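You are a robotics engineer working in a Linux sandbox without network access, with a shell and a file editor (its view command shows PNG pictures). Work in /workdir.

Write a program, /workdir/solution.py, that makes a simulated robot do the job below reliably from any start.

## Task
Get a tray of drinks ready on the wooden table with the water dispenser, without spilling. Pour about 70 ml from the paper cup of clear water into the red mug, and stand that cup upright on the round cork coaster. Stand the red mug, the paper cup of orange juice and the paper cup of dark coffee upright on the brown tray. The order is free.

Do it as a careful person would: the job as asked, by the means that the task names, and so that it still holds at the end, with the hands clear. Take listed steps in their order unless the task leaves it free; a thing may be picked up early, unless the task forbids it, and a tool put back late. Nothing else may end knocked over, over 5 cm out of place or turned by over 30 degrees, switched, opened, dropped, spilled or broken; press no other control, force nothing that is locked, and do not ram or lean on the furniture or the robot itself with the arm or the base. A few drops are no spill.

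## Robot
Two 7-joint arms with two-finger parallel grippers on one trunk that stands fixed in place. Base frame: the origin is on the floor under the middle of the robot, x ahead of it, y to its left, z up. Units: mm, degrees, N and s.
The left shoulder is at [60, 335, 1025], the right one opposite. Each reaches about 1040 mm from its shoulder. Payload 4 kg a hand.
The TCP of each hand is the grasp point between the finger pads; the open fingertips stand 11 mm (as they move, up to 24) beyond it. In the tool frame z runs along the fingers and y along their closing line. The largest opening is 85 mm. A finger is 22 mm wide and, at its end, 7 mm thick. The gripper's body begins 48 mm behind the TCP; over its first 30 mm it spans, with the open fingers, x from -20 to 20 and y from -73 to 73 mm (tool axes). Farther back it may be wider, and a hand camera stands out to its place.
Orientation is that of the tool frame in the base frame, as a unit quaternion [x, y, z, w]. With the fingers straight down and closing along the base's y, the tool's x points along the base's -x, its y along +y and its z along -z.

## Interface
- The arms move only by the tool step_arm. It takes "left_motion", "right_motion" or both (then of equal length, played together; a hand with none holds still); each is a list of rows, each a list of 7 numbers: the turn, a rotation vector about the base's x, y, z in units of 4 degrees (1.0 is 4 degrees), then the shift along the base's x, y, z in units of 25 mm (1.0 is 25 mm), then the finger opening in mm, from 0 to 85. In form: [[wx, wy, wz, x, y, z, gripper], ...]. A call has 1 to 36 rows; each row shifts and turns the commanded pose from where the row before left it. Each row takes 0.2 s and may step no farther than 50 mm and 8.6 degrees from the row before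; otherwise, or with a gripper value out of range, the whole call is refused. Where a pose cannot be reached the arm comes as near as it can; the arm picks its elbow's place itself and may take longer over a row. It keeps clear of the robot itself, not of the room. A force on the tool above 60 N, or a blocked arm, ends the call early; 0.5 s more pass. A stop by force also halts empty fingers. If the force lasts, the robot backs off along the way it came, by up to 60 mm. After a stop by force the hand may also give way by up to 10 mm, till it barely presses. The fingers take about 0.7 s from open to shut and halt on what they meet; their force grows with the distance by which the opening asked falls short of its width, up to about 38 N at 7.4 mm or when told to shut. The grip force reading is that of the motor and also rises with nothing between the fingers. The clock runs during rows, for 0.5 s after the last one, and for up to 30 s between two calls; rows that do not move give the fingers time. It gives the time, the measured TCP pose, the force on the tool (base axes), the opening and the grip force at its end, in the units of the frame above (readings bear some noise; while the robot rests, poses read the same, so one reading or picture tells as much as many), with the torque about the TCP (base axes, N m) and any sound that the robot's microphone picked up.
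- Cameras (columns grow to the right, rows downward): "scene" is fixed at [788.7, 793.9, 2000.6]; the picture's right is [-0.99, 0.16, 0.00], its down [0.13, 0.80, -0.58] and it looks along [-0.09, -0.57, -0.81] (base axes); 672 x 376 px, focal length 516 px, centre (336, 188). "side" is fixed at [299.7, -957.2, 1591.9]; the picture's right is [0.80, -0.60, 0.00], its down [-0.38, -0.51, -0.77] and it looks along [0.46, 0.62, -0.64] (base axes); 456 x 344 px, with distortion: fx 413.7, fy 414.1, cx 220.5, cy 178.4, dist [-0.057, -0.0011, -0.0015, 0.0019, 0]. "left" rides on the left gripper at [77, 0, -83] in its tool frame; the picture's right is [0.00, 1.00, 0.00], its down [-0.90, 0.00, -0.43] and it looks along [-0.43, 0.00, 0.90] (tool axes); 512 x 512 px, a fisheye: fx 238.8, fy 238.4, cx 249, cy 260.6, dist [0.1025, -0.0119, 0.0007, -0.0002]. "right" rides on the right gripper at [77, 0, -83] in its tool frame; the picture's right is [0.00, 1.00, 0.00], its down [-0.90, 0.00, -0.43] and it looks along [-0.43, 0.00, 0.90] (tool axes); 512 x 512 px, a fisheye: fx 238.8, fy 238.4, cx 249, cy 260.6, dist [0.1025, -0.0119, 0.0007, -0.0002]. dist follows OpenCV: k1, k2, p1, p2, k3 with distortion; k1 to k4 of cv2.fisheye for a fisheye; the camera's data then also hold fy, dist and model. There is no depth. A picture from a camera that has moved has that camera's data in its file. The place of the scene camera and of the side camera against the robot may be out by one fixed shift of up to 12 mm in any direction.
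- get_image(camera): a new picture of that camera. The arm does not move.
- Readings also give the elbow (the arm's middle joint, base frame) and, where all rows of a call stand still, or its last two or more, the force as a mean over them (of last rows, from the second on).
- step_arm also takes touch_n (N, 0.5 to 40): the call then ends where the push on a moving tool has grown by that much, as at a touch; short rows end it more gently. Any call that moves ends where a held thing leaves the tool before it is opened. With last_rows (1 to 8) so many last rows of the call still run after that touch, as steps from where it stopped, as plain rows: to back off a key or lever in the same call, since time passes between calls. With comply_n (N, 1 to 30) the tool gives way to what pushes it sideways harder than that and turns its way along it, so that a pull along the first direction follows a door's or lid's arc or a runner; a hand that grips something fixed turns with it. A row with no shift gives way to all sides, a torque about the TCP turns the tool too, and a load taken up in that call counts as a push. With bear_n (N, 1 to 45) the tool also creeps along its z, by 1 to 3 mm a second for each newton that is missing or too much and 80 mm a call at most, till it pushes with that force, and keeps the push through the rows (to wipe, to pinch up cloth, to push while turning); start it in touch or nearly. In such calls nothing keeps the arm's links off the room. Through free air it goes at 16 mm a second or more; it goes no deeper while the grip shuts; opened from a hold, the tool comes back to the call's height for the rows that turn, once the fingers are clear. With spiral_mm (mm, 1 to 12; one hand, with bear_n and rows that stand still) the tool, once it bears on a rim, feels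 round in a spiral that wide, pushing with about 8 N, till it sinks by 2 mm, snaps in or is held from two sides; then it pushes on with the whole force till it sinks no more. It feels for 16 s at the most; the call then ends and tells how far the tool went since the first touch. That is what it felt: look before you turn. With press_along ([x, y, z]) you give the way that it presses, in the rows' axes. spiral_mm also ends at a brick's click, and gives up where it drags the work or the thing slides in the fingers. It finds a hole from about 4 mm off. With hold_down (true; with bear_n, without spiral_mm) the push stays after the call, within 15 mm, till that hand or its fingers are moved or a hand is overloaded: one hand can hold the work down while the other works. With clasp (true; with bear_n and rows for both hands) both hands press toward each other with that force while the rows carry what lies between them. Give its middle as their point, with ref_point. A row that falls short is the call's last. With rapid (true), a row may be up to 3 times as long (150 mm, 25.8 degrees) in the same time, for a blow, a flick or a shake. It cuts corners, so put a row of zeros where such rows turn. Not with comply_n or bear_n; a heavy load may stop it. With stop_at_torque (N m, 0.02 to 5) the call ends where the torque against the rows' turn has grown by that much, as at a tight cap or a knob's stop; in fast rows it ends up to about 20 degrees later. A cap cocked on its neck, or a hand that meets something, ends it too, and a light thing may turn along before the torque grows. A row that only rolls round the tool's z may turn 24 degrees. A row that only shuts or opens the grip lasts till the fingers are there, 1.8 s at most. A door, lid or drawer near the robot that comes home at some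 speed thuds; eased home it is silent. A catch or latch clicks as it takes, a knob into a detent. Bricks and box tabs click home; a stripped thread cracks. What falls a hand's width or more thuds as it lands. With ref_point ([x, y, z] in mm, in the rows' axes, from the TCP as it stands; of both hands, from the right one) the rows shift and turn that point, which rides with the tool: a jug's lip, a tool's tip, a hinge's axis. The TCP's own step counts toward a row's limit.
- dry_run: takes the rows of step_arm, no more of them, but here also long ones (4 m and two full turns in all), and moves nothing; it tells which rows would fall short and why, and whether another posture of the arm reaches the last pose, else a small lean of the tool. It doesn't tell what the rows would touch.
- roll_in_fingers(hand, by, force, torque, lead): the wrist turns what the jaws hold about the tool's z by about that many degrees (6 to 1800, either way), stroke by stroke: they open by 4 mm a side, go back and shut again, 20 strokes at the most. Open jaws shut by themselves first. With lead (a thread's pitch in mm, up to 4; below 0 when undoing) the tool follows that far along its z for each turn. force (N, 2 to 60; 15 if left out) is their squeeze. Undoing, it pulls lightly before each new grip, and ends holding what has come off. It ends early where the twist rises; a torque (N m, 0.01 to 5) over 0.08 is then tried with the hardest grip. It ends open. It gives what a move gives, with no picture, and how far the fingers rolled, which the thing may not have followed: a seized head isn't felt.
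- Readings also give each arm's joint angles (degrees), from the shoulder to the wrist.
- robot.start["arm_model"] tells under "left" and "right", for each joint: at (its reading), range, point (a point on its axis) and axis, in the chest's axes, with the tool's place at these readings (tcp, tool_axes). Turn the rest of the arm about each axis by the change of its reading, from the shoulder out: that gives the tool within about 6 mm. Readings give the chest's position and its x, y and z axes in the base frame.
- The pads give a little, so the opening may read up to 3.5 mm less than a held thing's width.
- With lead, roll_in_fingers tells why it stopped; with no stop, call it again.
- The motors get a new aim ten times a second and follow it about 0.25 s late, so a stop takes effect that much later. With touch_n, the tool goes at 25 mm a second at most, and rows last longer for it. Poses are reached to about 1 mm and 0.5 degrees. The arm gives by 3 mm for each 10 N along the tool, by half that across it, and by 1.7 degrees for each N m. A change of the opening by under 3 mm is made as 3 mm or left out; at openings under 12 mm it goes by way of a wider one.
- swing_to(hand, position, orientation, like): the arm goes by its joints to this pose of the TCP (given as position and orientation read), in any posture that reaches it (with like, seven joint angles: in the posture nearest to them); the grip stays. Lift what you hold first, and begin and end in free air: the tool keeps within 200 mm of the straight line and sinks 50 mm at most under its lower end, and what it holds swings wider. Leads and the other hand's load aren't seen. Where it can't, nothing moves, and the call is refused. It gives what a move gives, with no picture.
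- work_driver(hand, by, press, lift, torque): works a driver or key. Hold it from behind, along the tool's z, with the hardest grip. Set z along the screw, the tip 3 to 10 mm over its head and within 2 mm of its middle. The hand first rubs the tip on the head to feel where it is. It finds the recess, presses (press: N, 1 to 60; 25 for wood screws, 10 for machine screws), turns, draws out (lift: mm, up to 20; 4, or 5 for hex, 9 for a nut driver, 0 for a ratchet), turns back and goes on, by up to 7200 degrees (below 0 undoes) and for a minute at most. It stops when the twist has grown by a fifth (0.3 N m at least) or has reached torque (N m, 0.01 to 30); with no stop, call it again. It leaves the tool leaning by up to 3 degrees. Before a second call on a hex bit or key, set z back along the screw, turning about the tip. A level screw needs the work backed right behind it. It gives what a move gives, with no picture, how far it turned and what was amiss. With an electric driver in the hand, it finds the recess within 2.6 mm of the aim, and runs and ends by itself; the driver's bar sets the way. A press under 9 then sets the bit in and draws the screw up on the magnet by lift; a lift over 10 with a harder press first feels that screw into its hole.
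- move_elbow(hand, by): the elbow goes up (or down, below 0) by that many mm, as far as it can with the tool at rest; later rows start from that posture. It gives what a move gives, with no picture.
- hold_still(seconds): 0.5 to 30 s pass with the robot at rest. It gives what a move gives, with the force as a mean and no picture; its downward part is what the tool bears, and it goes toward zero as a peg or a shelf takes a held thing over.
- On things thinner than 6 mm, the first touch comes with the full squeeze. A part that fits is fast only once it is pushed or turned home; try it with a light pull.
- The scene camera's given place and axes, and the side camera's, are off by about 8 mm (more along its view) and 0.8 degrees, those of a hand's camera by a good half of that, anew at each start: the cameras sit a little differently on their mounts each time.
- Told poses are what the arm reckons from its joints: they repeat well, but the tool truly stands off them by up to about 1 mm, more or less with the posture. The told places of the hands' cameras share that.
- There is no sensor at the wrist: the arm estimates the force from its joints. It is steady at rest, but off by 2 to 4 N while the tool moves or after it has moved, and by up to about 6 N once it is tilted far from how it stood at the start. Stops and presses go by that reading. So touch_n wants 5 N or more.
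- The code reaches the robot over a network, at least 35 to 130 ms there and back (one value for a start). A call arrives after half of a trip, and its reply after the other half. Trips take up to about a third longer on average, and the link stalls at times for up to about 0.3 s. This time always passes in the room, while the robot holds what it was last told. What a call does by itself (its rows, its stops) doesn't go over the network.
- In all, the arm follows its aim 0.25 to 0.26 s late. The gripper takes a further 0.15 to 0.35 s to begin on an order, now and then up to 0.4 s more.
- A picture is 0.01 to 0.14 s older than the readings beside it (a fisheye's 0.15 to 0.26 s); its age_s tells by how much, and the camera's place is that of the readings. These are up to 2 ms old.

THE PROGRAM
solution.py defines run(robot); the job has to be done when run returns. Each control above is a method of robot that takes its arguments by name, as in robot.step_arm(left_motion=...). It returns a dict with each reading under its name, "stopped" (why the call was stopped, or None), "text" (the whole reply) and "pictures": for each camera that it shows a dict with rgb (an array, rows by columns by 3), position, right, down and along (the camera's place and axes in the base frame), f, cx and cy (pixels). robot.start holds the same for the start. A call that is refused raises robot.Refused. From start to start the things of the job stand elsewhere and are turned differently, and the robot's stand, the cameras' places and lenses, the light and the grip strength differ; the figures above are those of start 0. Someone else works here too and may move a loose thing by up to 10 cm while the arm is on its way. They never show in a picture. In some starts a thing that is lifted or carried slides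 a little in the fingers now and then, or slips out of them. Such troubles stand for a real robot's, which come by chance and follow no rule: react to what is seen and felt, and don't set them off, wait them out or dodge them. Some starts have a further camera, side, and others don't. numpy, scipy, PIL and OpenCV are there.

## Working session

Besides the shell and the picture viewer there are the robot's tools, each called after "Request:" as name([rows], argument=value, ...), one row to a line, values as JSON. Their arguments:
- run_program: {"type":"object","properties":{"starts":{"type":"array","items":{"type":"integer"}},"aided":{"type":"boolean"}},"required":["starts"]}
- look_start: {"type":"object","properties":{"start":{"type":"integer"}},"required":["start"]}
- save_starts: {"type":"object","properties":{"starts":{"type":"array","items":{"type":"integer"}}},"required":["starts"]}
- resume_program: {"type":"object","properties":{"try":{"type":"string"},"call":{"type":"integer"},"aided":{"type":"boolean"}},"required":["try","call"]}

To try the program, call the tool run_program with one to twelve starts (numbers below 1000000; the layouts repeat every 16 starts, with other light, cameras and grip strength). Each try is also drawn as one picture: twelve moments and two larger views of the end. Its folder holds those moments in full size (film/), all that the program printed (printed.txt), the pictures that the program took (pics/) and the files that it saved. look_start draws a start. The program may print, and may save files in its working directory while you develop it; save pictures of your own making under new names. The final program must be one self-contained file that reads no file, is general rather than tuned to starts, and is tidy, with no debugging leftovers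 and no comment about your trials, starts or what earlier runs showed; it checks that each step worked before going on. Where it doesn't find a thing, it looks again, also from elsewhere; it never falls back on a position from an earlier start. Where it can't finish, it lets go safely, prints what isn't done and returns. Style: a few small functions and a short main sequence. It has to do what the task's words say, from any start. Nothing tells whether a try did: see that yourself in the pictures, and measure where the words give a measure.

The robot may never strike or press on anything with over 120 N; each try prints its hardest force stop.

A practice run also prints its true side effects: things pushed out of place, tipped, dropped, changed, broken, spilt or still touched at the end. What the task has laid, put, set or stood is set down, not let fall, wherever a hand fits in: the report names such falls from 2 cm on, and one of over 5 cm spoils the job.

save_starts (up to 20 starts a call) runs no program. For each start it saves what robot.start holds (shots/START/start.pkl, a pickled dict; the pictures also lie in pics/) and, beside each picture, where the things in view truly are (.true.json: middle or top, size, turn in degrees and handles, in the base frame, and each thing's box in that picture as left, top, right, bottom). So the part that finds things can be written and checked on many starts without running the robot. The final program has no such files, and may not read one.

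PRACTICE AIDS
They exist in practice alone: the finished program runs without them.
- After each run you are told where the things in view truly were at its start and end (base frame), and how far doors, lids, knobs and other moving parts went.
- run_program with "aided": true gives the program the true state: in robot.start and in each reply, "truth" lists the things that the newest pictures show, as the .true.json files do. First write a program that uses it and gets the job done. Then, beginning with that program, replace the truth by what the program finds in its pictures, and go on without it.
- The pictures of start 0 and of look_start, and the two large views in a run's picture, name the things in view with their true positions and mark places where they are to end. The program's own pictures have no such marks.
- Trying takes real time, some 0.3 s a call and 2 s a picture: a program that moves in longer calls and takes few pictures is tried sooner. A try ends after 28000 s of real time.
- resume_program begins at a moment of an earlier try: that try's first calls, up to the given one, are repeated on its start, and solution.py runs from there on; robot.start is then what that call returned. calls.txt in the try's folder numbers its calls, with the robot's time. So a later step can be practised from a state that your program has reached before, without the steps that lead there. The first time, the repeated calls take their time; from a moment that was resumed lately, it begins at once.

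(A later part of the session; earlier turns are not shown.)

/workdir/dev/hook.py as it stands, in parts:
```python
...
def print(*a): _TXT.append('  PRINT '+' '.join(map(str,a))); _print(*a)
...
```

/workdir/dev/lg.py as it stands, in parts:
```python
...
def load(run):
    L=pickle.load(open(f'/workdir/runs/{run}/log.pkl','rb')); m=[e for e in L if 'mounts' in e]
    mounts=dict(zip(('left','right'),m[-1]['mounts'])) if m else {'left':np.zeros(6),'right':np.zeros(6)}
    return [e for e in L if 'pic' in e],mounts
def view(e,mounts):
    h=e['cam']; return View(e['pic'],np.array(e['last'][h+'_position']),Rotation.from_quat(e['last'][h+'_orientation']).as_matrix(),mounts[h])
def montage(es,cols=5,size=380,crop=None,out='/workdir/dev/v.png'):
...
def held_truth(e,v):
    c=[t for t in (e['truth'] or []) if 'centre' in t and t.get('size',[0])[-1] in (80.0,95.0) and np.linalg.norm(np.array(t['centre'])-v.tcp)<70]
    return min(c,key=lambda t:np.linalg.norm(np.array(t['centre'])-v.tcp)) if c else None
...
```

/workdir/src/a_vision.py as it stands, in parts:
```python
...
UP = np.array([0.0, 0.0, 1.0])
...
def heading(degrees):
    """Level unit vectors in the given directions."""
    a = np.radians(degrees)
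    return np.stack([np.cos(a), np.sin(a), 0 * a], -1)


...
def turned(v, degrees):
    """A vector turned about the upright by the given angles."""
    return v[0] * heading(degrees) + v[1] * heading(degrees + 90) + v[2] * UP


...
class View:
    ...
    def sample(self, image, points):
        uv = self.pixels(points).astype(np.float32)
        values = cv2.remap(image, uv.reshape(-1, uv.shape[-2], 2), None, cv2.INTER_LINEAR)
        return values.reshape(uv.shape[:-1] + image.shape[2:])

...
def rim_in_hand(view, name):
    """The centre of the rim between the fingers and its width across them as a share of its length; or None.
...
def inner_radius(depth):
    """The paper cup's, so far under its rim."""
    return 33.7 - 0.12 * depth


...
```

Request:
run_program(starts=[0,1,3,4], aided=true)

```text
start 0: the program ran to its end; ended at 502 s after 333 calls; force stops 0; side effects: none; picture: runs/017_start0/film.png
truly, at the start (base frame, mm): paper cup middle [908.0, 17.0, 790.0], turned -60.0 degrees; mug middle [780.0, -55.0, 797.0], turned 4.0 degrees; coaster top [729.0, 84.0, 756.0], turned -154.0 degrees; tray top [844.0, -590.0, 754.0], turned -29.0 degrees; paper cup middle [691.0, 304.0, 790.0], turned -19.0 degrees; paper cup middle [932.0, 214.0, 790.0], turned 147.0 degrees
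truly, at the end (base frame, mm): paper cup middle [727.0, 85.0, 796.0], turned -40.0 degrees; mug middle [803.0, -525.0, 801.0], turned -26.0 degrees; coaster top [729.0, 84.0, 756.0], turned -154.0 degrees; tray top [844.0, -590.0, 754.0], turned -29.0 degrees; paper cup middle [931.0, -597.0, 794.0], turned -90.0 degrees; paper cup middle [826.0, -621.0, 794.0], turned 85.0 degrees
truly, parts that move: cold tap lever turns from 0 (shut) to 13 (open) degrees: -0 at the start, -0 to -0 on the way, -0 at the end; dispenser power switch turns from -12 (shut) to 12 (open) degrees: -12 at the start, -12 to -12 on the way, -12 at the end; dispenser heat switch turns from -12 (shut) to 12 (open) degrees: -12 at the start, -12 to -12 on the way, -12 at the end; hot tap lever turns from 0 (shut) to 13 (open) degrees: -0 at the start, -0 to -0 on the way, -0 at the end
Poured 72 ml of 70 ml.

start 1: the program ran to its end; ended at 649 s after 435 calls; force stops 0; side effects: none; picture: runs/017_start1/film.png
truly, at the start (base frame, mm): paper cup middle [757.0, 93.0, 790.0], turned -167.0 degrees; mug middle [602.0, 2.0, 797.0], turned -24.0 degrees; coaster top [594.0, 133.0, 756.0], turned 7.0 degrees; tray top [670.0, -320.0, 754.0], turned -90.0 degrees; paper cup middle [713.0, 276.0, 790.0], turned -5.0 degrees; paper cup middle [908.0, 175.0, 790.0], turned 52.0 degrees; coaster middle [594.0, 133.0, 753.0], turned 7.0 degrees
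truly, at the end (base frame, mm): paper cup middle [594.0, 133.0, 796.0], turned 180.0 degrees; mug middle [653.0, -323.0, 801.0], turned -4.0 degrees; coaster top [595.0, 132.0, 756.0], turned 7.0 degrees; tray top [670.0, -320.0, 754.0], turned -90.0 degrees; paper cup middle [707.0, -402.0, 794.0], turned -55.0 degrees; paper cup middle [707.0, -238.0, 794.0], turned 22.0 degrees
truly, parts that move: hot tap lever turns from 0 (shut) to 13 (open) degrees: -0 at the start, -0 to -0 on the way, -0 at the end; cold tap lever turns from 0 (shut) to 13 (open) degrees: -0 at the start, -0 to -0 on the way, -0 at the end; dispenser power switch turns from -12 (shut) to 12 (open) degrees: -12 at the start, -12 to -12 on the way, -12 at the end; dispenser heat switch turns from -12 (shut) to 12 (open) degrees: -12 at the start, -12 to -12 on the way, -12 at the end
Poured 91 ml of 70 ml.

start 3: the program ran to its end; ended at 417 s after 262 calls; force stops 0; side effects: none; picture: runs/017_start3/film.png
truly, at the start (base frame, mm): paper cup middle [795.0, 164.0, 790.0], turned -27.0 degrees; mug middle [663.0, -146.0, 797.0], turned 61.0 degrees; coaster top [668.0, 163.0, 756.0], turned -155.0 degrees; tray top [717.0, -424.0, 754.0], turned 78.0 degrees; paper cup middle [846.0, 395.0, 790.0], turned 29.0 degrees; paper cup middle [965.0, 259.0, 790.0], turned -6.0 degrees
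truly, at the end (base frame, mm): paper cup middle [668.0, 162.0, 796.0], turned -16.0 degrees; mug middle [738.0, -494.0, 801.0], turned 80.0 degrees; coaster top [668.0, 163.0, 756.0], turned -155.0 degrees; tray top [717.0, -424.0, 754.0], turned 78.0 degrees; paper cup middle [682.0, -417.0, 794.0], turned -12.0 degrees; paper cup middle [770.0, -353.0, 794.0], turned -37.0 degrees
truly, parts that move: dispenser power switch turns from -12 (shut) to 12 (open) degrees: -12 at the start, -12 to -12 on the way, -12 at the end; dispenser heat switch turns from -12 (shut) to 12 (open) degrees: -12 at the start, -12 to -12 on the way, -12 at the end; cold tap lever turns from 0 (shut) to 13 (open) degrees: -0 at the start, -0 to -0 on the way, -0 at the end; hot tap lever turns from 0 (shut) to 13 (open) degrees: -0 at the start, -0 to -0 on the way, -0 at the end
Poured 67 ml of 70 ml.

start 4: the program ran to its end; ended at 401 s after 277 calls; force stops 0; side effects: none; picture: runs/017_start4/film.png
truly, at the start (base frame, mm): paper cup middle [874.0, 125.0, 790.0], turned -24.0 degrees; mug middle [653.0, 78.0, 797.0], turned 161.0 degrees; coaster top [835.0, 284.0, 756.0], turned -153.0 degrees; tray top [720.0, -270.0, 754.0], turned -90.0 degrees; paper cup middle [698.0, 324.0, 790.0], turned -19.0 degrees; paper cup middle [989.0, 209.0, 790.0], turned -88.0 degrees
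truly, at the end (base frame, mm): paper cup middle [834.0, 284.0, 796.0], turned -15.0 degrees; mug middle [667.0, -263.0, 801.0], turned 160.0 degrees; coaster top [835.0, 284.0, 756.0], turned -153.0 degrees; tray top [720.0, -270.0, 754.0], turned -90.0 degrees; paper cup middle [757.0, -191.0, 794.0], turned -58.0 degrees; paper cup middle [752.0, -350.0, 794.0], turned -138.0 degrees
truly, parts that move: hot tap lever turns from 0 (shut) to 13 (open) degrees: -0 at the start, -0 to -0 on the way, -0 at the end; cold tap lever turns from 0 (shut) to 13 (open) degrees: -0 at the start, -0 to -0 on the way, -0 at the end; dispenser power switch turns from -12 (shut) to 12 (open) degrees: -12 at the start, -12 to -12 on the way, -12 at the end; dispenser heat switch turns from -12 (shut) to 12 (open) degrees: -12 at the start, -12 to -12 on the way, -12 at the end
Poured 71 ml of 70 ml.
```

```bash
cd /workdir && for k in 0 1 3 4; do echo == $k; grep -E "JOB|TIP|LEVEL|PRINT|depth|REFUSED| ! " runs/017_start$k/log.txt | cut -c1-170; done
```

```text
== 0
  > JOB right juice p30 az50 [ 931.7 -596.6  754. ] c1
  > JOB left water p30 az-40 [727.3  84.2 756. ] c14
  > depth 32.81
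  > depth 32.75
  > LEVEL 32.7 poured 0.0
  > TIP True [-60.  -45.   39.2  69.9]
  > depth 62.14
  > depth 62.03
  > LEVEL 62.0 poured 72.3
  > JOB left coffee p40 az-10 [ 750. -250.  750.] c43
  > JOB right coffee p40 az10 [ 825.2 -620.1  754. ] c0
  > JOB right mug p40 az20 [ 790.1 -517.8  754. ] c0
  PRINT Poured 72 ml of 70 ml.
== 1
  > JOB left coffee p40 az-10 [ 707.3 -236.7  754. ] c0
  > JOB right juice p40 az40 [ 705.3 -401.9  754. ] c0
     ! stopped in row 1 (right hand): the held thing left the tool; the commanded pose is now the measured one
     ! stopped in row 4 (right hand): the held thing left the tool; the commanded pose is now the measured one
  > JOB left water p50 az-20 [594.1 133.6 756. ] c15
  > depth 33.43
  > depth 33.44
  > LEVEL 33.4 poured 0.0
     ! stopped in row 9 (left hand): the held thing left the tool; the commanded pose is now the measured one
  > TIP True [20.  45.  39.9 70.7]
  > depth 58.74
  > depth 55.14
  > depth 54.82
  > LEVEL 54.8 poured 54.2
  > TIP True [20.  45.  40.  75.7]
  > depth 51.0
  > depth 51.63
  > LEVEL 51.6 poured 46.7
  > TIP True [20.  45.  40.  80.7]
  > depth 54.1
  > depth 51.98
  > depth 51.98
  > LEVEL 52.0 poured 47.6
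  > TIP True [20.  45.  40.  85.7]
  > depth 59.34
  > depth 50.98
  > depth 50.0
  > depth 51.03
  > LEVEL 51.0 poured 45.3
  > TIP True [20.  45.  40.  90.7]
  > depth 59.76
  > depth 50.48
  > depth 52.01
  > depth 53.82
  > depth 50.36
  > LEVEL 50.4 poured 43.7
  > JOB left water p50 az-30 [594.1 133.6 756. ] c16
  > depth 71.85
  > depth 70.41
  > depth 71.84
  > LEVEL 71.8 poured 90.7
  > JOB right mug p50 az10 [ 635.3 -320.6  754. ] c6
  PRINT Poured 91 ml of 70 ml.
== 3
  > JOB right water p40 az30 [668.2 162.3 756. ] c11
  > depth 27.77
  > depth 27.72
  > LEVEL 27.7 poured 0.0
  > TIP True [-20.  -45.   34.7  64.6]
  > depth 53.39
  > depth 53.33
  > LEVEL 53.3 poured 67.0
  > JOB left coffee p20 az0 [ 770.3 -351.3  754. ] c22
  > JOB left juice p30 az0 [ 681.8 -417.4  754. ] c56
  > JOB right mug p60 az30 [ 734.8 -512.   754. ] c11
  PRINT Poured 67 ml of 70 ml.
== 4
  > JOB left juice p40 az0 [ 758.4 -189.1  754. ] c0
  > JOB left water p40 az-10 [834.1 283.4 756. ] c11
  > depth 33.66
  > depth 33.71
  > LEVEL 33.7 poured 0.0
  > TIP True [-60. -45.  40.  71.]
  > depth 63.55
  > depth 62.87
  > LEVEL 62.9 poured 71.4
  > JOB left coffee p30 az10 [ 756.6 -355.4  754. ] c22
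     ! stopped in row 1 (left hand): the held thing left the tool; the commanded pose is now the measured one
  > JOB right mug p50 az0 [ 684.7 -270.5  754. ] c10
  PRINT Poured 71 ml of 70 ml.
```

View /workdir/runs/017_start1/film.png

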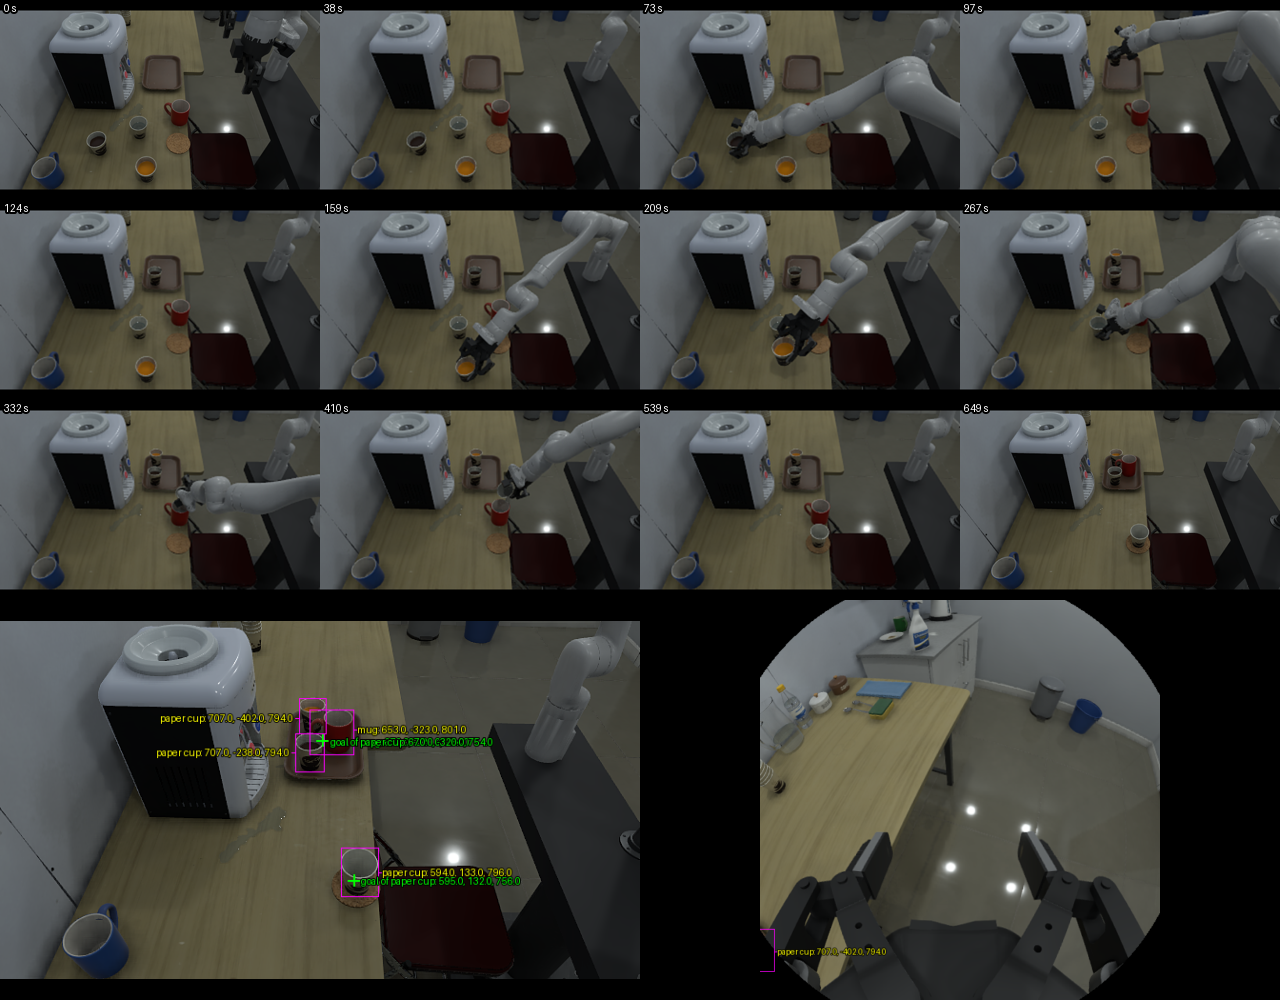

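```bash
cd /workdir && awk '/JOB left water p50 az-20/{f=1} f{print} /LEVEL 51.6/{exit}' runs/017_start1/log.txt | cut -c1-210 | grep -v " dry " | sed -n '8,200p'
```

```text
176 pic left ['look:946', 'approach:954']
  > note water[756.7  92.6 750. ] handle 336
177 260.3 step_arm left [743.3, 97.0, 790.8] F[2.7, 0.8, -1.4] gap 85.2/0.0 q[18, 53, -1, 90, 13, -3, -11] e1279  ['approach:957', 'do:1126']
178 261.4 hold 
179 pic left ['approach:958', 'do:1126']
  > inhand water [14.2  0.6 38.9] 1.00
180 263.2 step_arm left [743.2, 97.0, 790.9] F[2.7, 0.7, -1.5] gap 64.4/0.1 q[18, 53, -1, 90, 13, -3, -11] e1279  ['grip:764', 'close_on:967']
181 264.4 step_arm left [743.4, 97.1, 791.5] F[3.2, 0.5, -0.8] gap 54.9/2.2 q[18, 53, -1, 90, 13, -3, -11] e1280  ['grip:764', 'close_on:969']
182 265.4 hold 54.9/2.4
183 266.5 hold 54.9/2.6
184 267.6 hold 54.9/2.4
185 268.7 hold 54.9/2.0
186 269.8 hold 54.9/2.5
187 pic left ['lift:981', 'do:1127']
  > inhand water [14.4 -0.4 38.8] 0.91
188 271.5 step_arm left [743.3, 97.0, 801.4] F[2.3, 1.6, -4.8] gap 54.9/1.5 q[17, 52, -1, 90, 13, -1, -11] e1286  ['shift_to:756', 'lift:982']
189 272.5 hold 54.9/1.8
190 pic left ['lift:983', 'do:1127']
  > inhand water [14.6  0.  38.5] 0.91
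191 275.0 step_arm left [743.1, 96.9, 915.5] F[0.5, 1.4, -3.8] gap 54.9/1.9 q[13, 41, -9, 86, 17, 14, -13] e1341  ['shift_to:756', 'lift:988']
192 276.1 hold 54.9/1.7
193 pic left ['check_load:932', 'lift:989']
  > inhand water [14.3 -0.2 38.8] 0.91
194 277.5 hold 54.9/1.6
195 pic left ['check_load:932', 'read_level:1065']
  > inhand water [14.2 -0.2 38.8] 0.91
  > depth 33.43
196 278.8 hold 54.9/1.3
197 pic left ['check_load:932', 'read_level:1065']
  > inhand water [14.2 -0.2 38.8] 0.91
  > depth 33.44
  > LEVEL 33.4 poured 0.0
199 281.6 step_arm left [598.0, 270.3, 976.6] F[2.9, 1.4, -2.7] gap 54.9/1.7 q[-44, 28, -53, 113, 15, 13, 16] e1399 stopped in row 9 (left hand): the held thing left the tool; the commanded pose is now the meas
     ! stopped in row 9 (left hand): the held thing left the tool; the commanded pose is now the measured one
200 282.7 hold 54.9/1.5
201 283.8 hold 54.9/1.6
202 284.8 hold 54.9/1.6
203 285.9 hold 54.9/1.8
204 287.0 hold 54.9/1.1
205 pic left ['check_load:932', 'travel:821']
  > inhand water [15.9  0.3 36.7] 0.91
207 289.3 step_arm left [554.6, 293.9, 989.5] F[2.9, 1.0, -2.9] gap 54.9/2.3 q[-60, 27, -67, 117, 13, 16, 22] e1404  ['travel:818', 'look_for:897']
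208 290.4 hold 54.9/1.7
209 pic left ['look_for:897', 'go_to_mug:1076']
  > note mug[586.1   8.  750. ] tray[ 671.3 -320.2  754. ] handle 336
211 294.9 step_arm left [550.4, -41.4, 918.4] F[0.0, 2.4, -2.4] gap 54.9/2.2 q[78, 46, 40, 86, 15, 42, -81] e1315  ['travel:818', 'go_to_mug:1078']
212 297.5 step_arm left [545.9, -52.8, 887.5] F[0.6, 0.9, -1.2] gap 54.9/1.8 q[38, 35, 2, 97, -12, 21, -57] e1371  ['swing:1087', 'tip:1090']
213 298.6 hold 54.9/1.1
214 pic left ['tip:1091', 'g:1217']
215 305.5 step_arm left [549.5, -44.9, 898.7] F[1.4, 0.1, -2.0] gap 54.9/2.4 q[-8, 48, -46, 101, -27, 14, -30] e1307  ['swing:1087', 'tip:1093']
216 309.0 hold 55.2/2.0
217 314.4 step_arm left [550.6, -41.4, 918.4] F[0.8, 3.3, -2.7] gap 54.9/1.3 q[77, 46, 40, 85, 14, 43, -80] e1315  ['swing:1087', '<genexpr>:1096']
218 316.0 hold 54.9/2.1
  > TIP True [20.  45.  39.9 70.7]
219 317.1 hold 54.9/1.9
220 pic left ['check_load:932', 'read_level:1065']
  > inhand water [16.  -0.2 36.1] 0.92
  > depth 58.74
221 318.5 hold 54.9/1.9
222 pic left ['check_load:932', 'read_level:1065']
  > inhand water [15.9 -0.2 36.1] 0.92
  > depth 55.14
223 319.9 hold 54.9/2.0
224 pic left ['check_load:932', 'read_level:1065']
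  > inhand water [15.9 -0.2 36.1] 0.92
  > depth 54.82
  > LEVEL 54.8 poured 54.2
225 323.0 step_arm left [545.3, -51.3, 886.6] F[-1.3, 1.0, -1.5] gap 54.9/2.3 q[37, 34, 1, 98, -11, 19, -56] e1372  ['swing:1087', 'tip:1090']
226 324.1 hold 54.9/1.8
227 pic left ['tip:1091', 'g:1217']
228 332.0 step_arm left [551.1, -41.2, 899.0] F[2.0, -0.6, -1.1] gap 54.9/2.1 q[-13, 53, -50, 100, -28, 16, -28] e1284  ['swing:1087', 'tip:1093']
229 335.6 hold 54.9/1.8
230 341.4 step_arm left [549.9, -40.5, 919.4] F[-0.1, 2.8, -0.9] gap 54.9/2.4 q[78, 46, 41, 86, 13, 42, -80] e1313  ['swing:1087', '<genexpr>:1096']
231 342.9 hold 54.9/2.5
  > TIP True [20.  45.  40.  75.7]
232 344.0 hold 54.9/2.6
233 pic left ['check_load:932', 'read_level:1065']
  > inhand water [15.9 -0.6 36.1] 0.92
  > depth 51.0
234 345.5 hold 55.2/2.6
235 pic left ['check_load:932', 'read_level:1065']
  > inhand water [15.9 -0.6 36.1] 0.92
  > depth 51.63
  > LEVEL 51.6 poured 46.7
```

```bash
cd /workdir && ls runs/017_start1/film | head -20; grep -n "pic left \['check_load" runs/017_start1/log.txt | cut -c1-70 | sed -n '1,60p' | awk -F: '{print $2,$4}' | tr '\n' ';' | cut -c1-1500; python3 - <<'E'
import sys; sys.path[:0]=['dev']
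from lg import *
E,m=load('017_start1')
montage([e for e in E if e['n'] in (197,205,220,222,233,235,246,259)],cols=4,size=400,crop=(150,190,350,390))
E
```

```text
00_0s.png
01_38s.png
02_73s.png
03_97s.png
04_124s.png
05_159s.png
06_209s.png
07_267s.png
08_332s.png
09_410s.png
10_539s.png
11_649s.png
47 pic left ['check_load 989'];55 pic left ['check_load 1013'];58 pic left ['check_load 1013'];61 pic left ['check_load 1013'];193 pic left ['check_load 989'];195 pic left ['check_load 1065'];197 pic left ['check_load 1065'];205 pic left ['check_load 821'];220 pic left ['check_load 1065'];222 pic left ['check_load 1065'];224 pic left ['check_load 1065'];233 pic left ['check_load 1065'];235 pic left ['check_load 1065'];245 pic left ['check_load 1065'];247 pic left ['check_load 1065'];249 pic left ['check_load 1065'];259 pic left ['check_load 1065'];261 pic left ['check_load 1065'];263 pic left ['check_load 1065'];265 pic left ['check_load 1065'];275 pic left ['check_load 1065'];277 pic left ['check_load 1065'];279 pic left ['check_load 1065'];281 pic left ['check_load 1065'];283 pic left ['check_load 1065'];291 pic left ['check_load 1013'];294 pic left ['check_load 1013'];297 pic left ['check_load 1013'];331 pic left ['check_load 989'];333 pic left ['check_load 1065'];335 pic left ['check_load 1065'];337 pic left ['check_load 1065'];345 pic left ['check_load 1013'];348 pic left ['check_load 1013'];351 pic left ['check_load 1013'];
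```

View /workdir/dev/v.png

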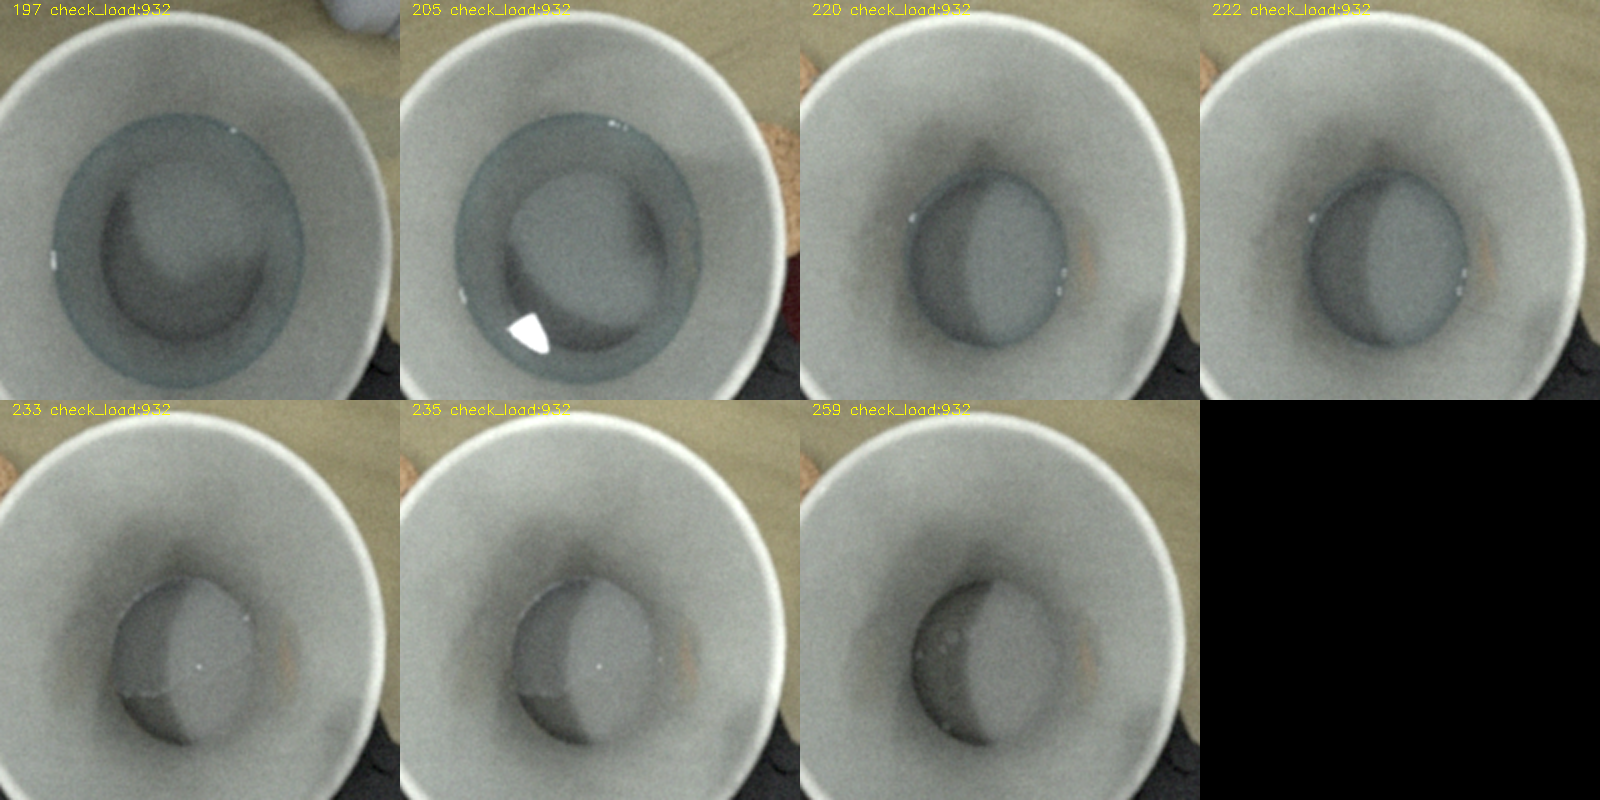

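```bash
cd /workdir && python3 - <<'E'
import sys; sys.path[:0]=['dev']
from lg import *
E,m=load('017_start1')
print([(e['n'],e['cam'][0],e['stack'][1]) for e in E if e['n']<200])
montage([e for e in E if e['n'] in (6,9,173,176,179,187,190,193)],cols=4,size=400)
E
```

```text
[(7, 'l', 'overviews:869'), (10, 'l', 'overviews:869'), (15, 'r', 'overviews:869'), (18, 'r', 'overviews:869'), (21, 'r', 'overviews:869'), (27, 'l', 'look:946'), (30, 'l', 'look:946'), (33, 'l', 'approach:958'), (41, 'l', 'lift:981'), (44, 'l', 'lift:983'), (47, 'l', 'check_load:932'), (51, 'l', 'look_for:897'), (55, 'l', 'check_load:932'), (58, 'l', 'check_load:932'), (61, 'l', 'check_load:932'), (65, 'l', 'release:1032'), (68, 'l', 'release:1032'), (77, 'r', 'look:946'), (80, 'r', 'look:946'), (83, 'r', 'approach:958'), (101, 'r', 'lift:981'), (135, 'r', 'lift:981'), (138, 'r', 'lift:983'), (141, 'r', 'check_load:932'), (145, 'r', 'look_for:897'), (149, 'r', 'check_load:932'), (152, 'r', 'check_load:932'), (159, 'r', 'check_load:932'), (163, 'r', 'release:1032'), (166, 'r', 'release:1032'), (173, 'l', 'look:946'), (176, 'l', 'look:946'), (179, 'l', 'approach:958'), (187, 'l', 'lift:981'), (190, 'l', 'lift:983'), (193, 'l', 'check_load:932'), (195, 'l', 'check_load:932'), (197, 'l', 'check_load:932')]
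```

View /workdir/dev/v.png

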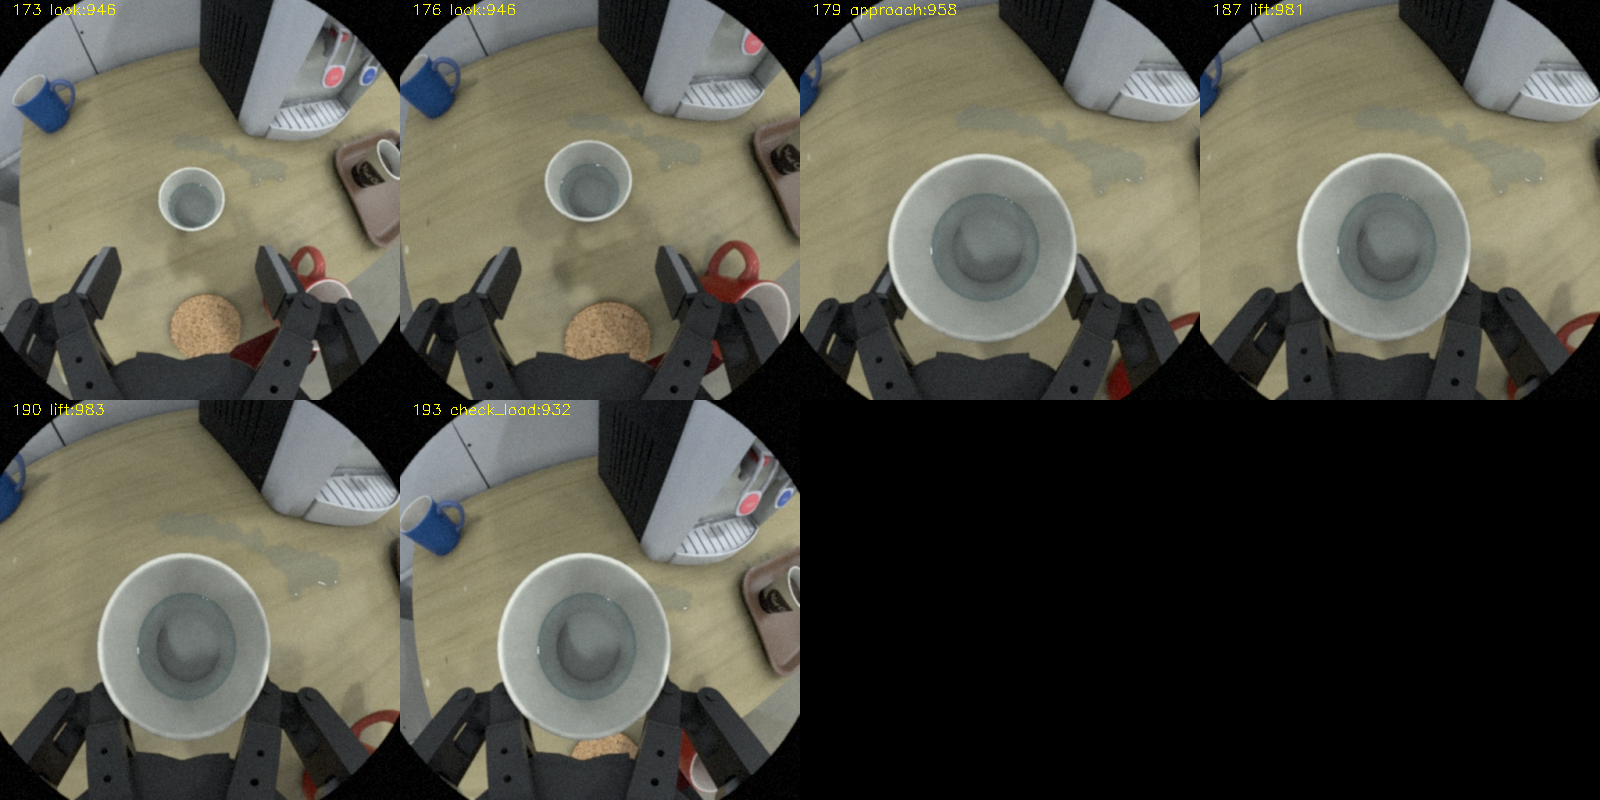

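```bash
cd /workdir && python3 - <<'E'
import sys; sys.path[:0]=['dev']
from lg import *
E,m=load('017_start1')
montage([e for e in E if e['n'] in (7,10,27)],cols=3,size=400)
E
awk '/JOB right juice/{f=1} f{print} /JOB left water/{exit}' runs/017_start1/log.txt | grep -v " dry " | cut -c1-130 | grep -v "pic right" | sed -n '7,200p' | sed 's/q\[.*//' | tr '\n' '|' | sed 's/step_arm right//g' | cut -c1-4500
```

```text
79 138.3 hold |  > note juice[713.  275.9 750. ] handle 336|81 141.1  [713.2, 275.3, 808.6] F[-3.5, -1.2, 2.1] gap 85.2/0.1 |82 142.2 hold |  > inhand juice [ 1.3  0.4 18.5] 1.02|84 143.9  [713.1, 275.4, 808.9] F[-3.5, -1.3, 2.1] gap 69.9/0.1 |85 146.1  [713.1, 275.5, 808.5] F[-4.2, -1.8, 3.1] gap 61.2/3.1 |86 147.2 hold 60.8/2.5|87 148.2 hold 60.8/2.3|88 149.3 hold 60.8/2.4|89 150.4 hold 60.8/2.0|90 151.5 hold 60.8/1.6|91 152.6 hold 60.8/1.8|92 153.7 hold 60.8/2.1|93 154.7 hold 60.8/1.5|94 156.9  [713.2, 275.3, 808.9] F[-3.2, -1.8, 1.4] gap 70.9/0.0 |95 158.2  [713.1, 275.6, 809.7] F[-2.9, -1.6, 2.1] gap 60.5/2.5 |96 159.3 hold 60.5/2.6|97 160.3 hold 60.5/2.8|98 161.4 hold 60.5/2.3|99 162.5 hold 60.5/1.9|100 163.6 hold 60.5/2.3|  > inhand juice [ 2.6  0.1 17.6] 0.91|102 164.5  [713.0, 275.1, 809.0] F[-2.5, -1.0, 0.1] gap 60.5/2.5 |     ! stopped in row 1 (right hand): the held thing left the tool; the commanded pose is now the measured one|103 165.4  [713.0, 275.1, 809.0] F[-2.7, -1.4, 0.2] gap 60.5/2.5 |104 166.5 hold 60.5/2.1|105 167.6 hold 60.5/2.2|106 168.7 hold 60.5/2.3|107 169.8 hold 60.5/2.4|108 170.9  [713.0, 275.0, 808.9] F[-2.5, -1.6, 0.2] gap 70.5/0.1 |109 172.9  [712.8, 275.0, 808.4] F[-3.1, -1.2, 2.6] gap 61.2/3.2 |110 173.9 hold 60.8/2.2|111 175.0 hold 60.8/1.9|112 176.1 hold 60.8/1.8|113 177.2 hold 60.8/2.3|114 178.3 hold 60.8/1.8|115 179.4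 hold 60.8/2.1|116 180.4 hold 60.8/2.3|117 181.5 hold 60.8/2.1|118 183.4  [712.9, 275.5, 808.9] F[-1.7, -0.6, 0.4] gap 69.5/0.1 |119 185.4  [713.0, 275.5, 808.7] F[-1.4, -0.6, 3.1] gap 60.8/2.7 |120 186.5 hold 60.5/2.1|121 187.6 hold 60.5/2.2|122 188.6 hold 60.5/1.7|123 189.7 hold 60.5/1.6|124 190.8 hold 60.5/1.4|125 191.9 hold 60.5/1.6|126 192.9 hold 60.5/1.8|127 194.0 hold 60.5/2.0|128 195.2  [713.1, 275.4, 808.2] F[-1.8, -0.5, 1.5] gap 70.5/0.0 |129 196.4  [713.2, 275.1, 808.8] F[-2.3, -0.6, 2.3] gap 60.8/2.5 |130 197.5 hold 60.8/2.2|131 198.6 hold 60.8/2.1|132 199.6 hold 60.8/2.1|133 200.7 hold 60.8/2.0|134 201.8 hold 60.8/1.6|  > inhand juice [ 4.  -0.1 18.5] 0.92|136 203.6  [712.8, 275.6, 819.0] F[-2.2, 1.0, -2.1] gap 60.8/1.6 |137 204.6 hold 60.8/1.3|  > inhand juice [ 3.9  0.2 18.6] 0.92|139 207.9  [712.8, 275.8, 935.0] F[-2.6, 0.2, -1.3] gap 60.8/1.1 |140 209.0 hold 60.8/1.5|  > inhand juice [ 4.3 -0.2 18.5] 0.92|143 213.1  [500.0, -89.1, 990.2] F[-0.6, 2.2, -1.0] gap 60.8/1.8 |144 214.1 hold 60.8/1.6|  > note coaster[594.1 133.6 756. ] coffee[ 706.2 -237.9  754. ] tray[ 671.3 -320.2  754. ] water[758.1  94.  750. ] handle 336|147 218.0  [704.5, -401.5, 937.4] F[0.2, 0.5, -0.7] gap 60.8/1.8 |148 219.1 hold 60.8/1.8|  > inhand juice [ 3.2  0.3 18.6] 0.92|150 221.6  [704.8, -401.6, 827.0] F[-0.1, 0.6, -2.5] gap 60.8/1.8 |151 222.7 hold 60.8/1.6|  > inhand juice [ 3.6  0.2 18.7] 0.92|153 224.6  [704.1, -401.7, 812.5] F[-0.4, -0.1, 0.8] gap 60.8/2.2 |     ! stopped in row 4 (right hand): the held thing left the tool; the commanded pose is now the measured one|154 225.9 hold 60.8/1.1|155 226.9 hold 60.8/1.5|156 228.0 hold 60.8/2.0|157 229.1 hold 60.8/2.1|158 230.2 hold 60.8/2.0|  > inhand juice [ 3.4  0.7 19.2] 0.92|160 231.9  [704.0, -401.8, 812.5] F[-0.4, 0.1, 0.5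] gap 85.2/0.1 |161 233.9  [649.8, -391.8, 868.3] F[0.4, -0.8, -1.2] gap 85.2/0.0 |162 235.0 hold |  > note coffee[ 706.2 -237.9  754. ] juice[ 706.6 -401.4  754. ] handle 336|164 237.0  [649.1, -392.0, 936.7] F[-0.5, 0.6, -1.1] gap 85.2/0.1 |165 238.1 hold |  > note juice[ 706.6 -401.4  754. ] handle 336|168 243.7  [251.4, -862.1, 1095.2] F[3.0, 0.7, -0.2] gap 85.2/0.0 |169 245.6 swing_to right [251.7, -861.0, 1095.3] F[1.6, 1.1, -1.9] gap 85.2/0.1 |  > JOB left water p50 az-20 [594.1 133.6 756. ] c15|
```

View /workdir/dev/v.png

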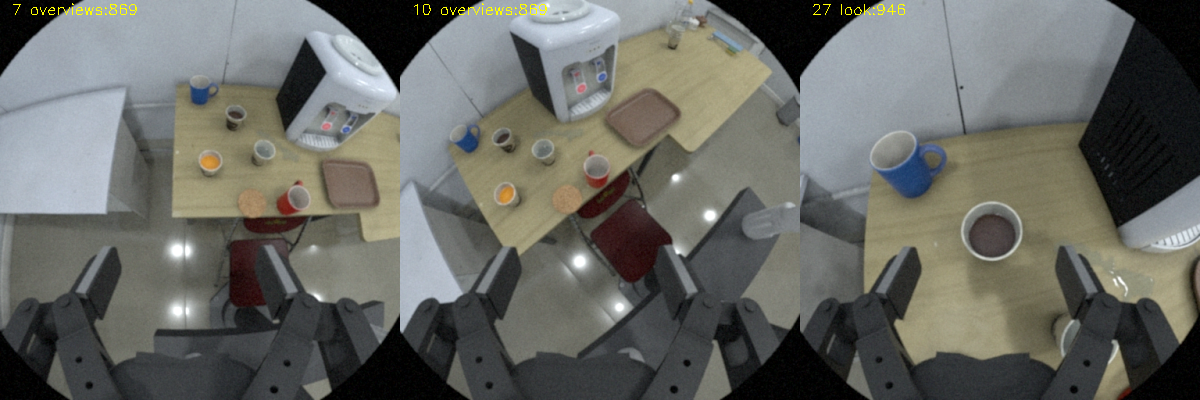

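```bash
cd /workdir && cat dev/inh.py; python3 - <<'E'
import sys; sys.path[:0]=['dev']
from lg import *
E,m=load('017_start1')
for e in E:
    if e['n'] in (179,197,205,209,214,220,227,233):
        v=view(e,m); t=held_truth(e,v)
        print(e['n'],t and {k:x for k,x in t.items() if k not in('box','name')}, t and turned(np.array(t['centre'])-v.tcp,-v.azimuth))
E
```

```text
import sys; sys.path[:0]=['dev']
exec(open('dev/lg.py').read().split("if __name__")[0])
def held_truth(e,v):
    c=[t for t in (e['truth'] or []) if t.get('size',[0])[0] in (70.0,) or 'mug' in t.get('name','')]
    c=[t for t in c if 'centre' in t and np.linalg.norm(np.array(t['centre'])-v.tcp)<70]
    return min(c,key=lambda t:np.linalg.norm(np.array(t['centre'])-v.tcp)) if c else None
if __name__=='__main__':
  for run in sys.argv[1:]:
    E,m=load(run); print(run)
    for e in E[5:]:
        v=view(e,m); c=held_truth(e,v); h=e['cam']
        if c: print(e['n'],(np.array(c['centre'])-v.tcp)@v.axes,'tilt',c['tilt'],'hand %.0f'%np.degrees(np.arcsin(abs(v.axes[2,1]))),e['last'][h+'_finger_gap'],e['last'][h+'_gripper_force'],end=' | ')
    print()
179 {'centre': [757.0, 93.0, 790.0], 'size': [70.0, 70.0, 80.0], 'yaw': -167.0, 'tilt': 0, 'foot_top_z': [750.0, 830.0]} [14.3  1.  -0.8]
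197 {'centre': [757.0, 92.0, 914.0], 'size': [70.0, 70.0, 80.0], 'yaw': -168.0, 'tilt': 0, 'foot_top_z': [874.0, 954.0]} [14.6  0.2 -1.1]
205 {'centre': [611.0, 263.0, 973.0], 'size': [70.0, 70.0, 80.0], 'yaw': -176.0, 'tilt': 4, 'foot_top_z': [930.0, 1016.0]} [14.8 -0.5 -3.3]
209 {'centre': [568.0, 286.0, 987.0], 'size': [70.0, 70.0, 80.0], 'yaw': -178.0, 'tilt': 4, 'foot_top_z': [944.0, 1030.0]} [15.3 -0.2 -2.5]
214 {'centre': [558.0, -52.0, 878.0], 'size': [70.0, 70.0, 80.0], 'yaw': -133.0, 'tilt': 44, 'foot_top_z': [821.0, 935.0]} [11.  -4.8 -9. ]
220 {'centre': [565.0, -36.0, 915.0], 'size': [70.0, 70.0, 80.0], 'yaw': -128.0, 'tilt': 5, 'foot_top_z': [872.0, 959.0]} [14.8 -0.1 -3.6]
227 {'centre': [557.0, -51.0, 878.0], 'size': [70.0, 70.0, 80.0], 'yaw': -134.0, 'tilt': 44, 'foot_top_z': [821.0, 935.0]} [10.9 -4.5 -9. ]
233 {'centre': [564.0, -36.0, 916.0], 'size': [70.0, 70.0, 80.0], 'yaw': -129.0, 'tilt': 4, 'foot_top_z': [873.0, 959.0]} [14.9 -0.3 -3.3]
```

```bash
cd /workdir && cat > dev/wd2.py <<'E'
import sys; sys.path[:0]=['dev']
from lg import *
def cands(view,rim,oval,w):
    wet = cv2.GaussianBlur(view.colour @ np.float32(w),(0,0),0.8)
    parts, ways = heading(np.arange(0, 360, 6))[:, :2], heading(view.azimuth + np.array([0, 90]))
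    out, spokes = parts @ ways, (parts * [1, oval]) @ ways
    tries=np.mgrid[10:76:1.0,-0.24:0.13:0.015,-0.06:0.061:0.02].reshape(3,-1).T
    d=tries[:,:1,None]
    lines=rim-d*UP+d*(tries[:,None,1:]@ways)+inner_radius(d)*spokes
    e=0.6+d/80
    st=np.concatenate([view.sample(wet,l-x*out)-view.sample(wet,l+x*out) for l,x in zip(np.array_split(lines,2),np.array_split(e,2))])
    sc=np.clip(st,-0.02,0.04).mean(1).reshape(66,-1)
    prof=sc.max(1); pk=np.flatnonzero((prof==ndimage.maximum_filter(prof,7)))
    pk=pk[np.argsort(-prof[pk])][:2]
    return ' '.join('%d(%.1f,%.1f):%.1f'%(10+i,*np.degrees(tries.reshape(66,-1,3)[i,sc[i].argmax(),1:]),1000*prof[i]) for i in pk)
for run in sys.argv[1:]:
    E,m=load(run)
    for e in E:
        if not any('read_level' in s for s in e['stack']): continue
        v=view(e,m); r=rim_in_hand(v,'water')
        print(run,e['n'],' | '.join(cands(v,*r,w) for w in ([0,-1,1],[-.1,-1,1],[-.25,-1,1])))
E
python3 dev/wd2.py 017_start1 017_start0 017_start4
```

```text
017_start1 195 31(0.0,0.0):40.0 32(-0.9,-1.1):40.0 | 31(0.0,-1.1):40.0 32(-0.9,-1.1):40.0 | 31(0.0,-1.1):40.0 32(-0.9,-1.1):40.0
017_start1 197 31(0.9,0.0):40.0 32(-0.9,0.0):40.0 | 31(0.0,-1.1):40.0 32(0.0,-1.1):40.0 | 31(0.0,-1.1):40.0 32(-0.9,-1.1):40.0
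017_start1 220 64(-3.4,-1.1):40.0 67(-2.6,0.0):40.0 | 62(-3.4,-1.1):40.0 65(-4.3,-1.1):40.0 | 61(-3.4,-1.1):40.0 60(-3.4,-1.1):40.0
017_start1 222 66(-3.4,0.0):40.0 65(-3.4,-1.1):40.0 | 63(-3.4,-1.1):40.0 64(-3.4,-1.1):40.0 | 61(-3.4,-1.1):40.0 64(-4.3,-1.1):40.0
017_start1 224 66(-2.6,-1.1):40.0 65(-3.4,-1.1):40.0 | 64(-3.4,-1.1):40.0 63(-2.6,-1.1):40.0 | 62(-3.4,-1.1):40.0 63(-3.4,-2.3):40.0
017_start1 233 75(-1.7,0.0):29.3 68(-2.6,-3.4):19.2 | 75(-2.6,0.0):27.8 67(-3.4,-3.4):27.0 | 66(-3.4,-3.4):33.9 75(-3.4,0.0):25.9
017_start1 235 75(-1.7,0.0):27.6 67(-3.4,-3.4):19.6 | 68(-3.4,-3.4):29.6 75(-2.6,0.0):29.4 | 66(-3.4,-3.4):34.9 52(-1.7,-1.1):24.8
017_start1 245 70(-4.3,-3.4):16.6 50(-12.9,0.0):9.8 | 69(-4.3,-3.4):27.9 52(0.9,-1.1):16.8 | 66(-4.3,-3.4):33.8 52(0.0,-1.1):26.5
017_start1 247 69(-3.4,-3.4):12.7 75(-2.6,-1.1):11.5 | 68(-3.4,-3.4):27.5 53(-1.7,0.0):17.2 | 67(-3.4,-3.4):35.0 58(-7.7,-3.4):27.4
017_start1 249 71(-2.6,-3.4):10.4 75(-2.6,-1.1):10.4 | 68(-3.4,-3.4):25.7 53(0.9,0.0):16.9 | 66(-3.4,-3.4):33.9 52(0.0,-1.1):26.6
017_start1 259 56(-7.7,1.1):11.7 75(-4.3,-3.4):9.9 | 66(-6.0,-1.1):20.0 71(-3.4,-1.1):19.9 | 65(-4.3,-3.4):33.9 40(0.9,3.4):21.7
017_start1 261 63(-6.9,-3.4):10.5 48(2.6,0.0):9.2 | 69(-4.3,-2.3):23.2 52(0.9,-1.1):17.1 | 66(-3.4,-3.4):33.8 47(2.6,0.0):25.7
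017_start1 263 54(1.7,-1.1):10.3 60(-4.3,2.3):9.8 | 70(-3.4,-1.1):23.8 64(-2.6,-3.4):22.5 | 63(-2.6,-3.4):33.8 53(1.7,-1.1):27.2
017_start1 265 57(-6.9,0.0):11.8 61(-4.3,2.3):11.5 | 67(-4.3,-2.3):23.7 30(-7.7,-2.3):4.7 | 69(-3.4,-2.3):34.4
017_start1 275 62(-4.3,2.3):10.3 75(-4.3,-3.4):9.8 | 67(-4.3,-2.3):23.1 53(1.7,-1.1):18.2 | 66(-4.3,-2.3):33.7 51(-0.9,-1.1):26.7
017_start1 277 71(-5.2,-3.4):12.3 65(-8.6,-1.1):10.4 | 65(-3.4,-3.4):23.7 49(3.4,0.0):18.2 | 66(-4.3,-3.4):33.9 50(0.9,0.0):26.5
017_start1 279 49(-1.7,0.0):11.2 60(-6.9,0.0):9.7 | 67(-4.3,-2.3):24.2 50(-0.9,0.0):18.4 | 65(-4.3,-2.3):33.5 50(-0.9,0.0):28.3
017_start1 281 52(-2.6,-1.1):9.9 71(-8.6,-3.4):6.5 | 70(-4.3,-1.1):21.0 62(-2.6,-3.4):20.6 | 62(-3.4,-3.4):33.3
017_start1 283 55(-7.7,1.1):11.1 69(-6.0,-3.4):8.7 | 68(-4.3,-2.3):22.3 27(5.2,-1.1):3.6 | 65(-4.3,-3.4):34.7
017_start1 333 74(3.4,-3.4):18.8 55(2.6,1.1):11.9 | 62(1.7,-2.3):22.0 55(3.4,1.1):20.6 | 64(2.6,-2.3):30.2 54(3.4,1.1):28.3
017_start1 335 74(5.2,-3.4):15.7 60(-3.4,0.0):12.5 | 69(0.0,0.0):21.9 43(4.3,3.4):11.3 | 66(1.7,-1.1):30.6 51(4.3,1.1):26.7
017_start1 337 74(6.0,-3.4):19.8 61(-4.3,0.0):13.3 | 64(0.0,-2.3):22.0 71(0.0,0.0):20.0 | 64(1.7,-2.3):29.0 55(6.0,-1.1):27.4
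017_start0 99 32(-1.7,0.0):40.0 34(-0.9,0.0):40.0 | 31(-2.6,0.0):40.0 32(-4.3,0.0):40.0 | 31(-5.2,0.0):39.8 60(0.9,0.0):24.2
017_start0 101 32(-3.4,0.0):40.0 33(-1.7,0.0):40.0 | 31(-4.3,0.0):40.0 32(-4.3,0.0):40.0 | 32(-1.7,2.3):39.8 60(0.9,0.0):25.6
017_start0 116 63(0.0,1.1):39.0 40(-2.6,-3.4):13.6 | 62(0.9,1.1):39.7 38(-1.7,-3.4):17.1 | 61(-1.7,0.0):38.9 46(6.0,1.1):26.0
017_start0 118 63(0.0,1.1):38.8 16(-12.0,0.0):10.3 | 59(0.0,0.0):39.4 31(-5.2,1.1):13.7 | 61(-1.7,0.0):38.9 38(-3.4,3.4):22.6
017_start4 108 31(-1.7,0.0):40.0 32(-1.7,0.0):40.0 | 31(-2.6,0.0):40.0 32(-2.6,0.0):40.0 | 32(-3.4,0.0):40.0 33(-2.6,-1.1):40.0
017_start4 110 31(-1.7,0.0):40.0 32(-2.6,0.0):40.0 | 31(-2.6,0.0):40.0 32(-2.6,0.0):40.0 | 31(-3.4,0.0):40.0 32(-3.4,0.0):40.0
017_start4 125 60(0.0,0.0):39.8 47(-12.0,0.0):26.2 | 59(0.0,0.0):40.0 62(-0.9,0.0):40.0 | 60(0.0,0.0):40.0 59(0.0,0.0):40.0
017_start4 127 61(0.0,0.0):40.0 47(-12.0,0.0):26.2 | 59(0.0,0.0):40.0 62(-0.9,0.0):40.0 | 59(0.0,0.0):40.0 60(-0.9,-1.1):40.0
```

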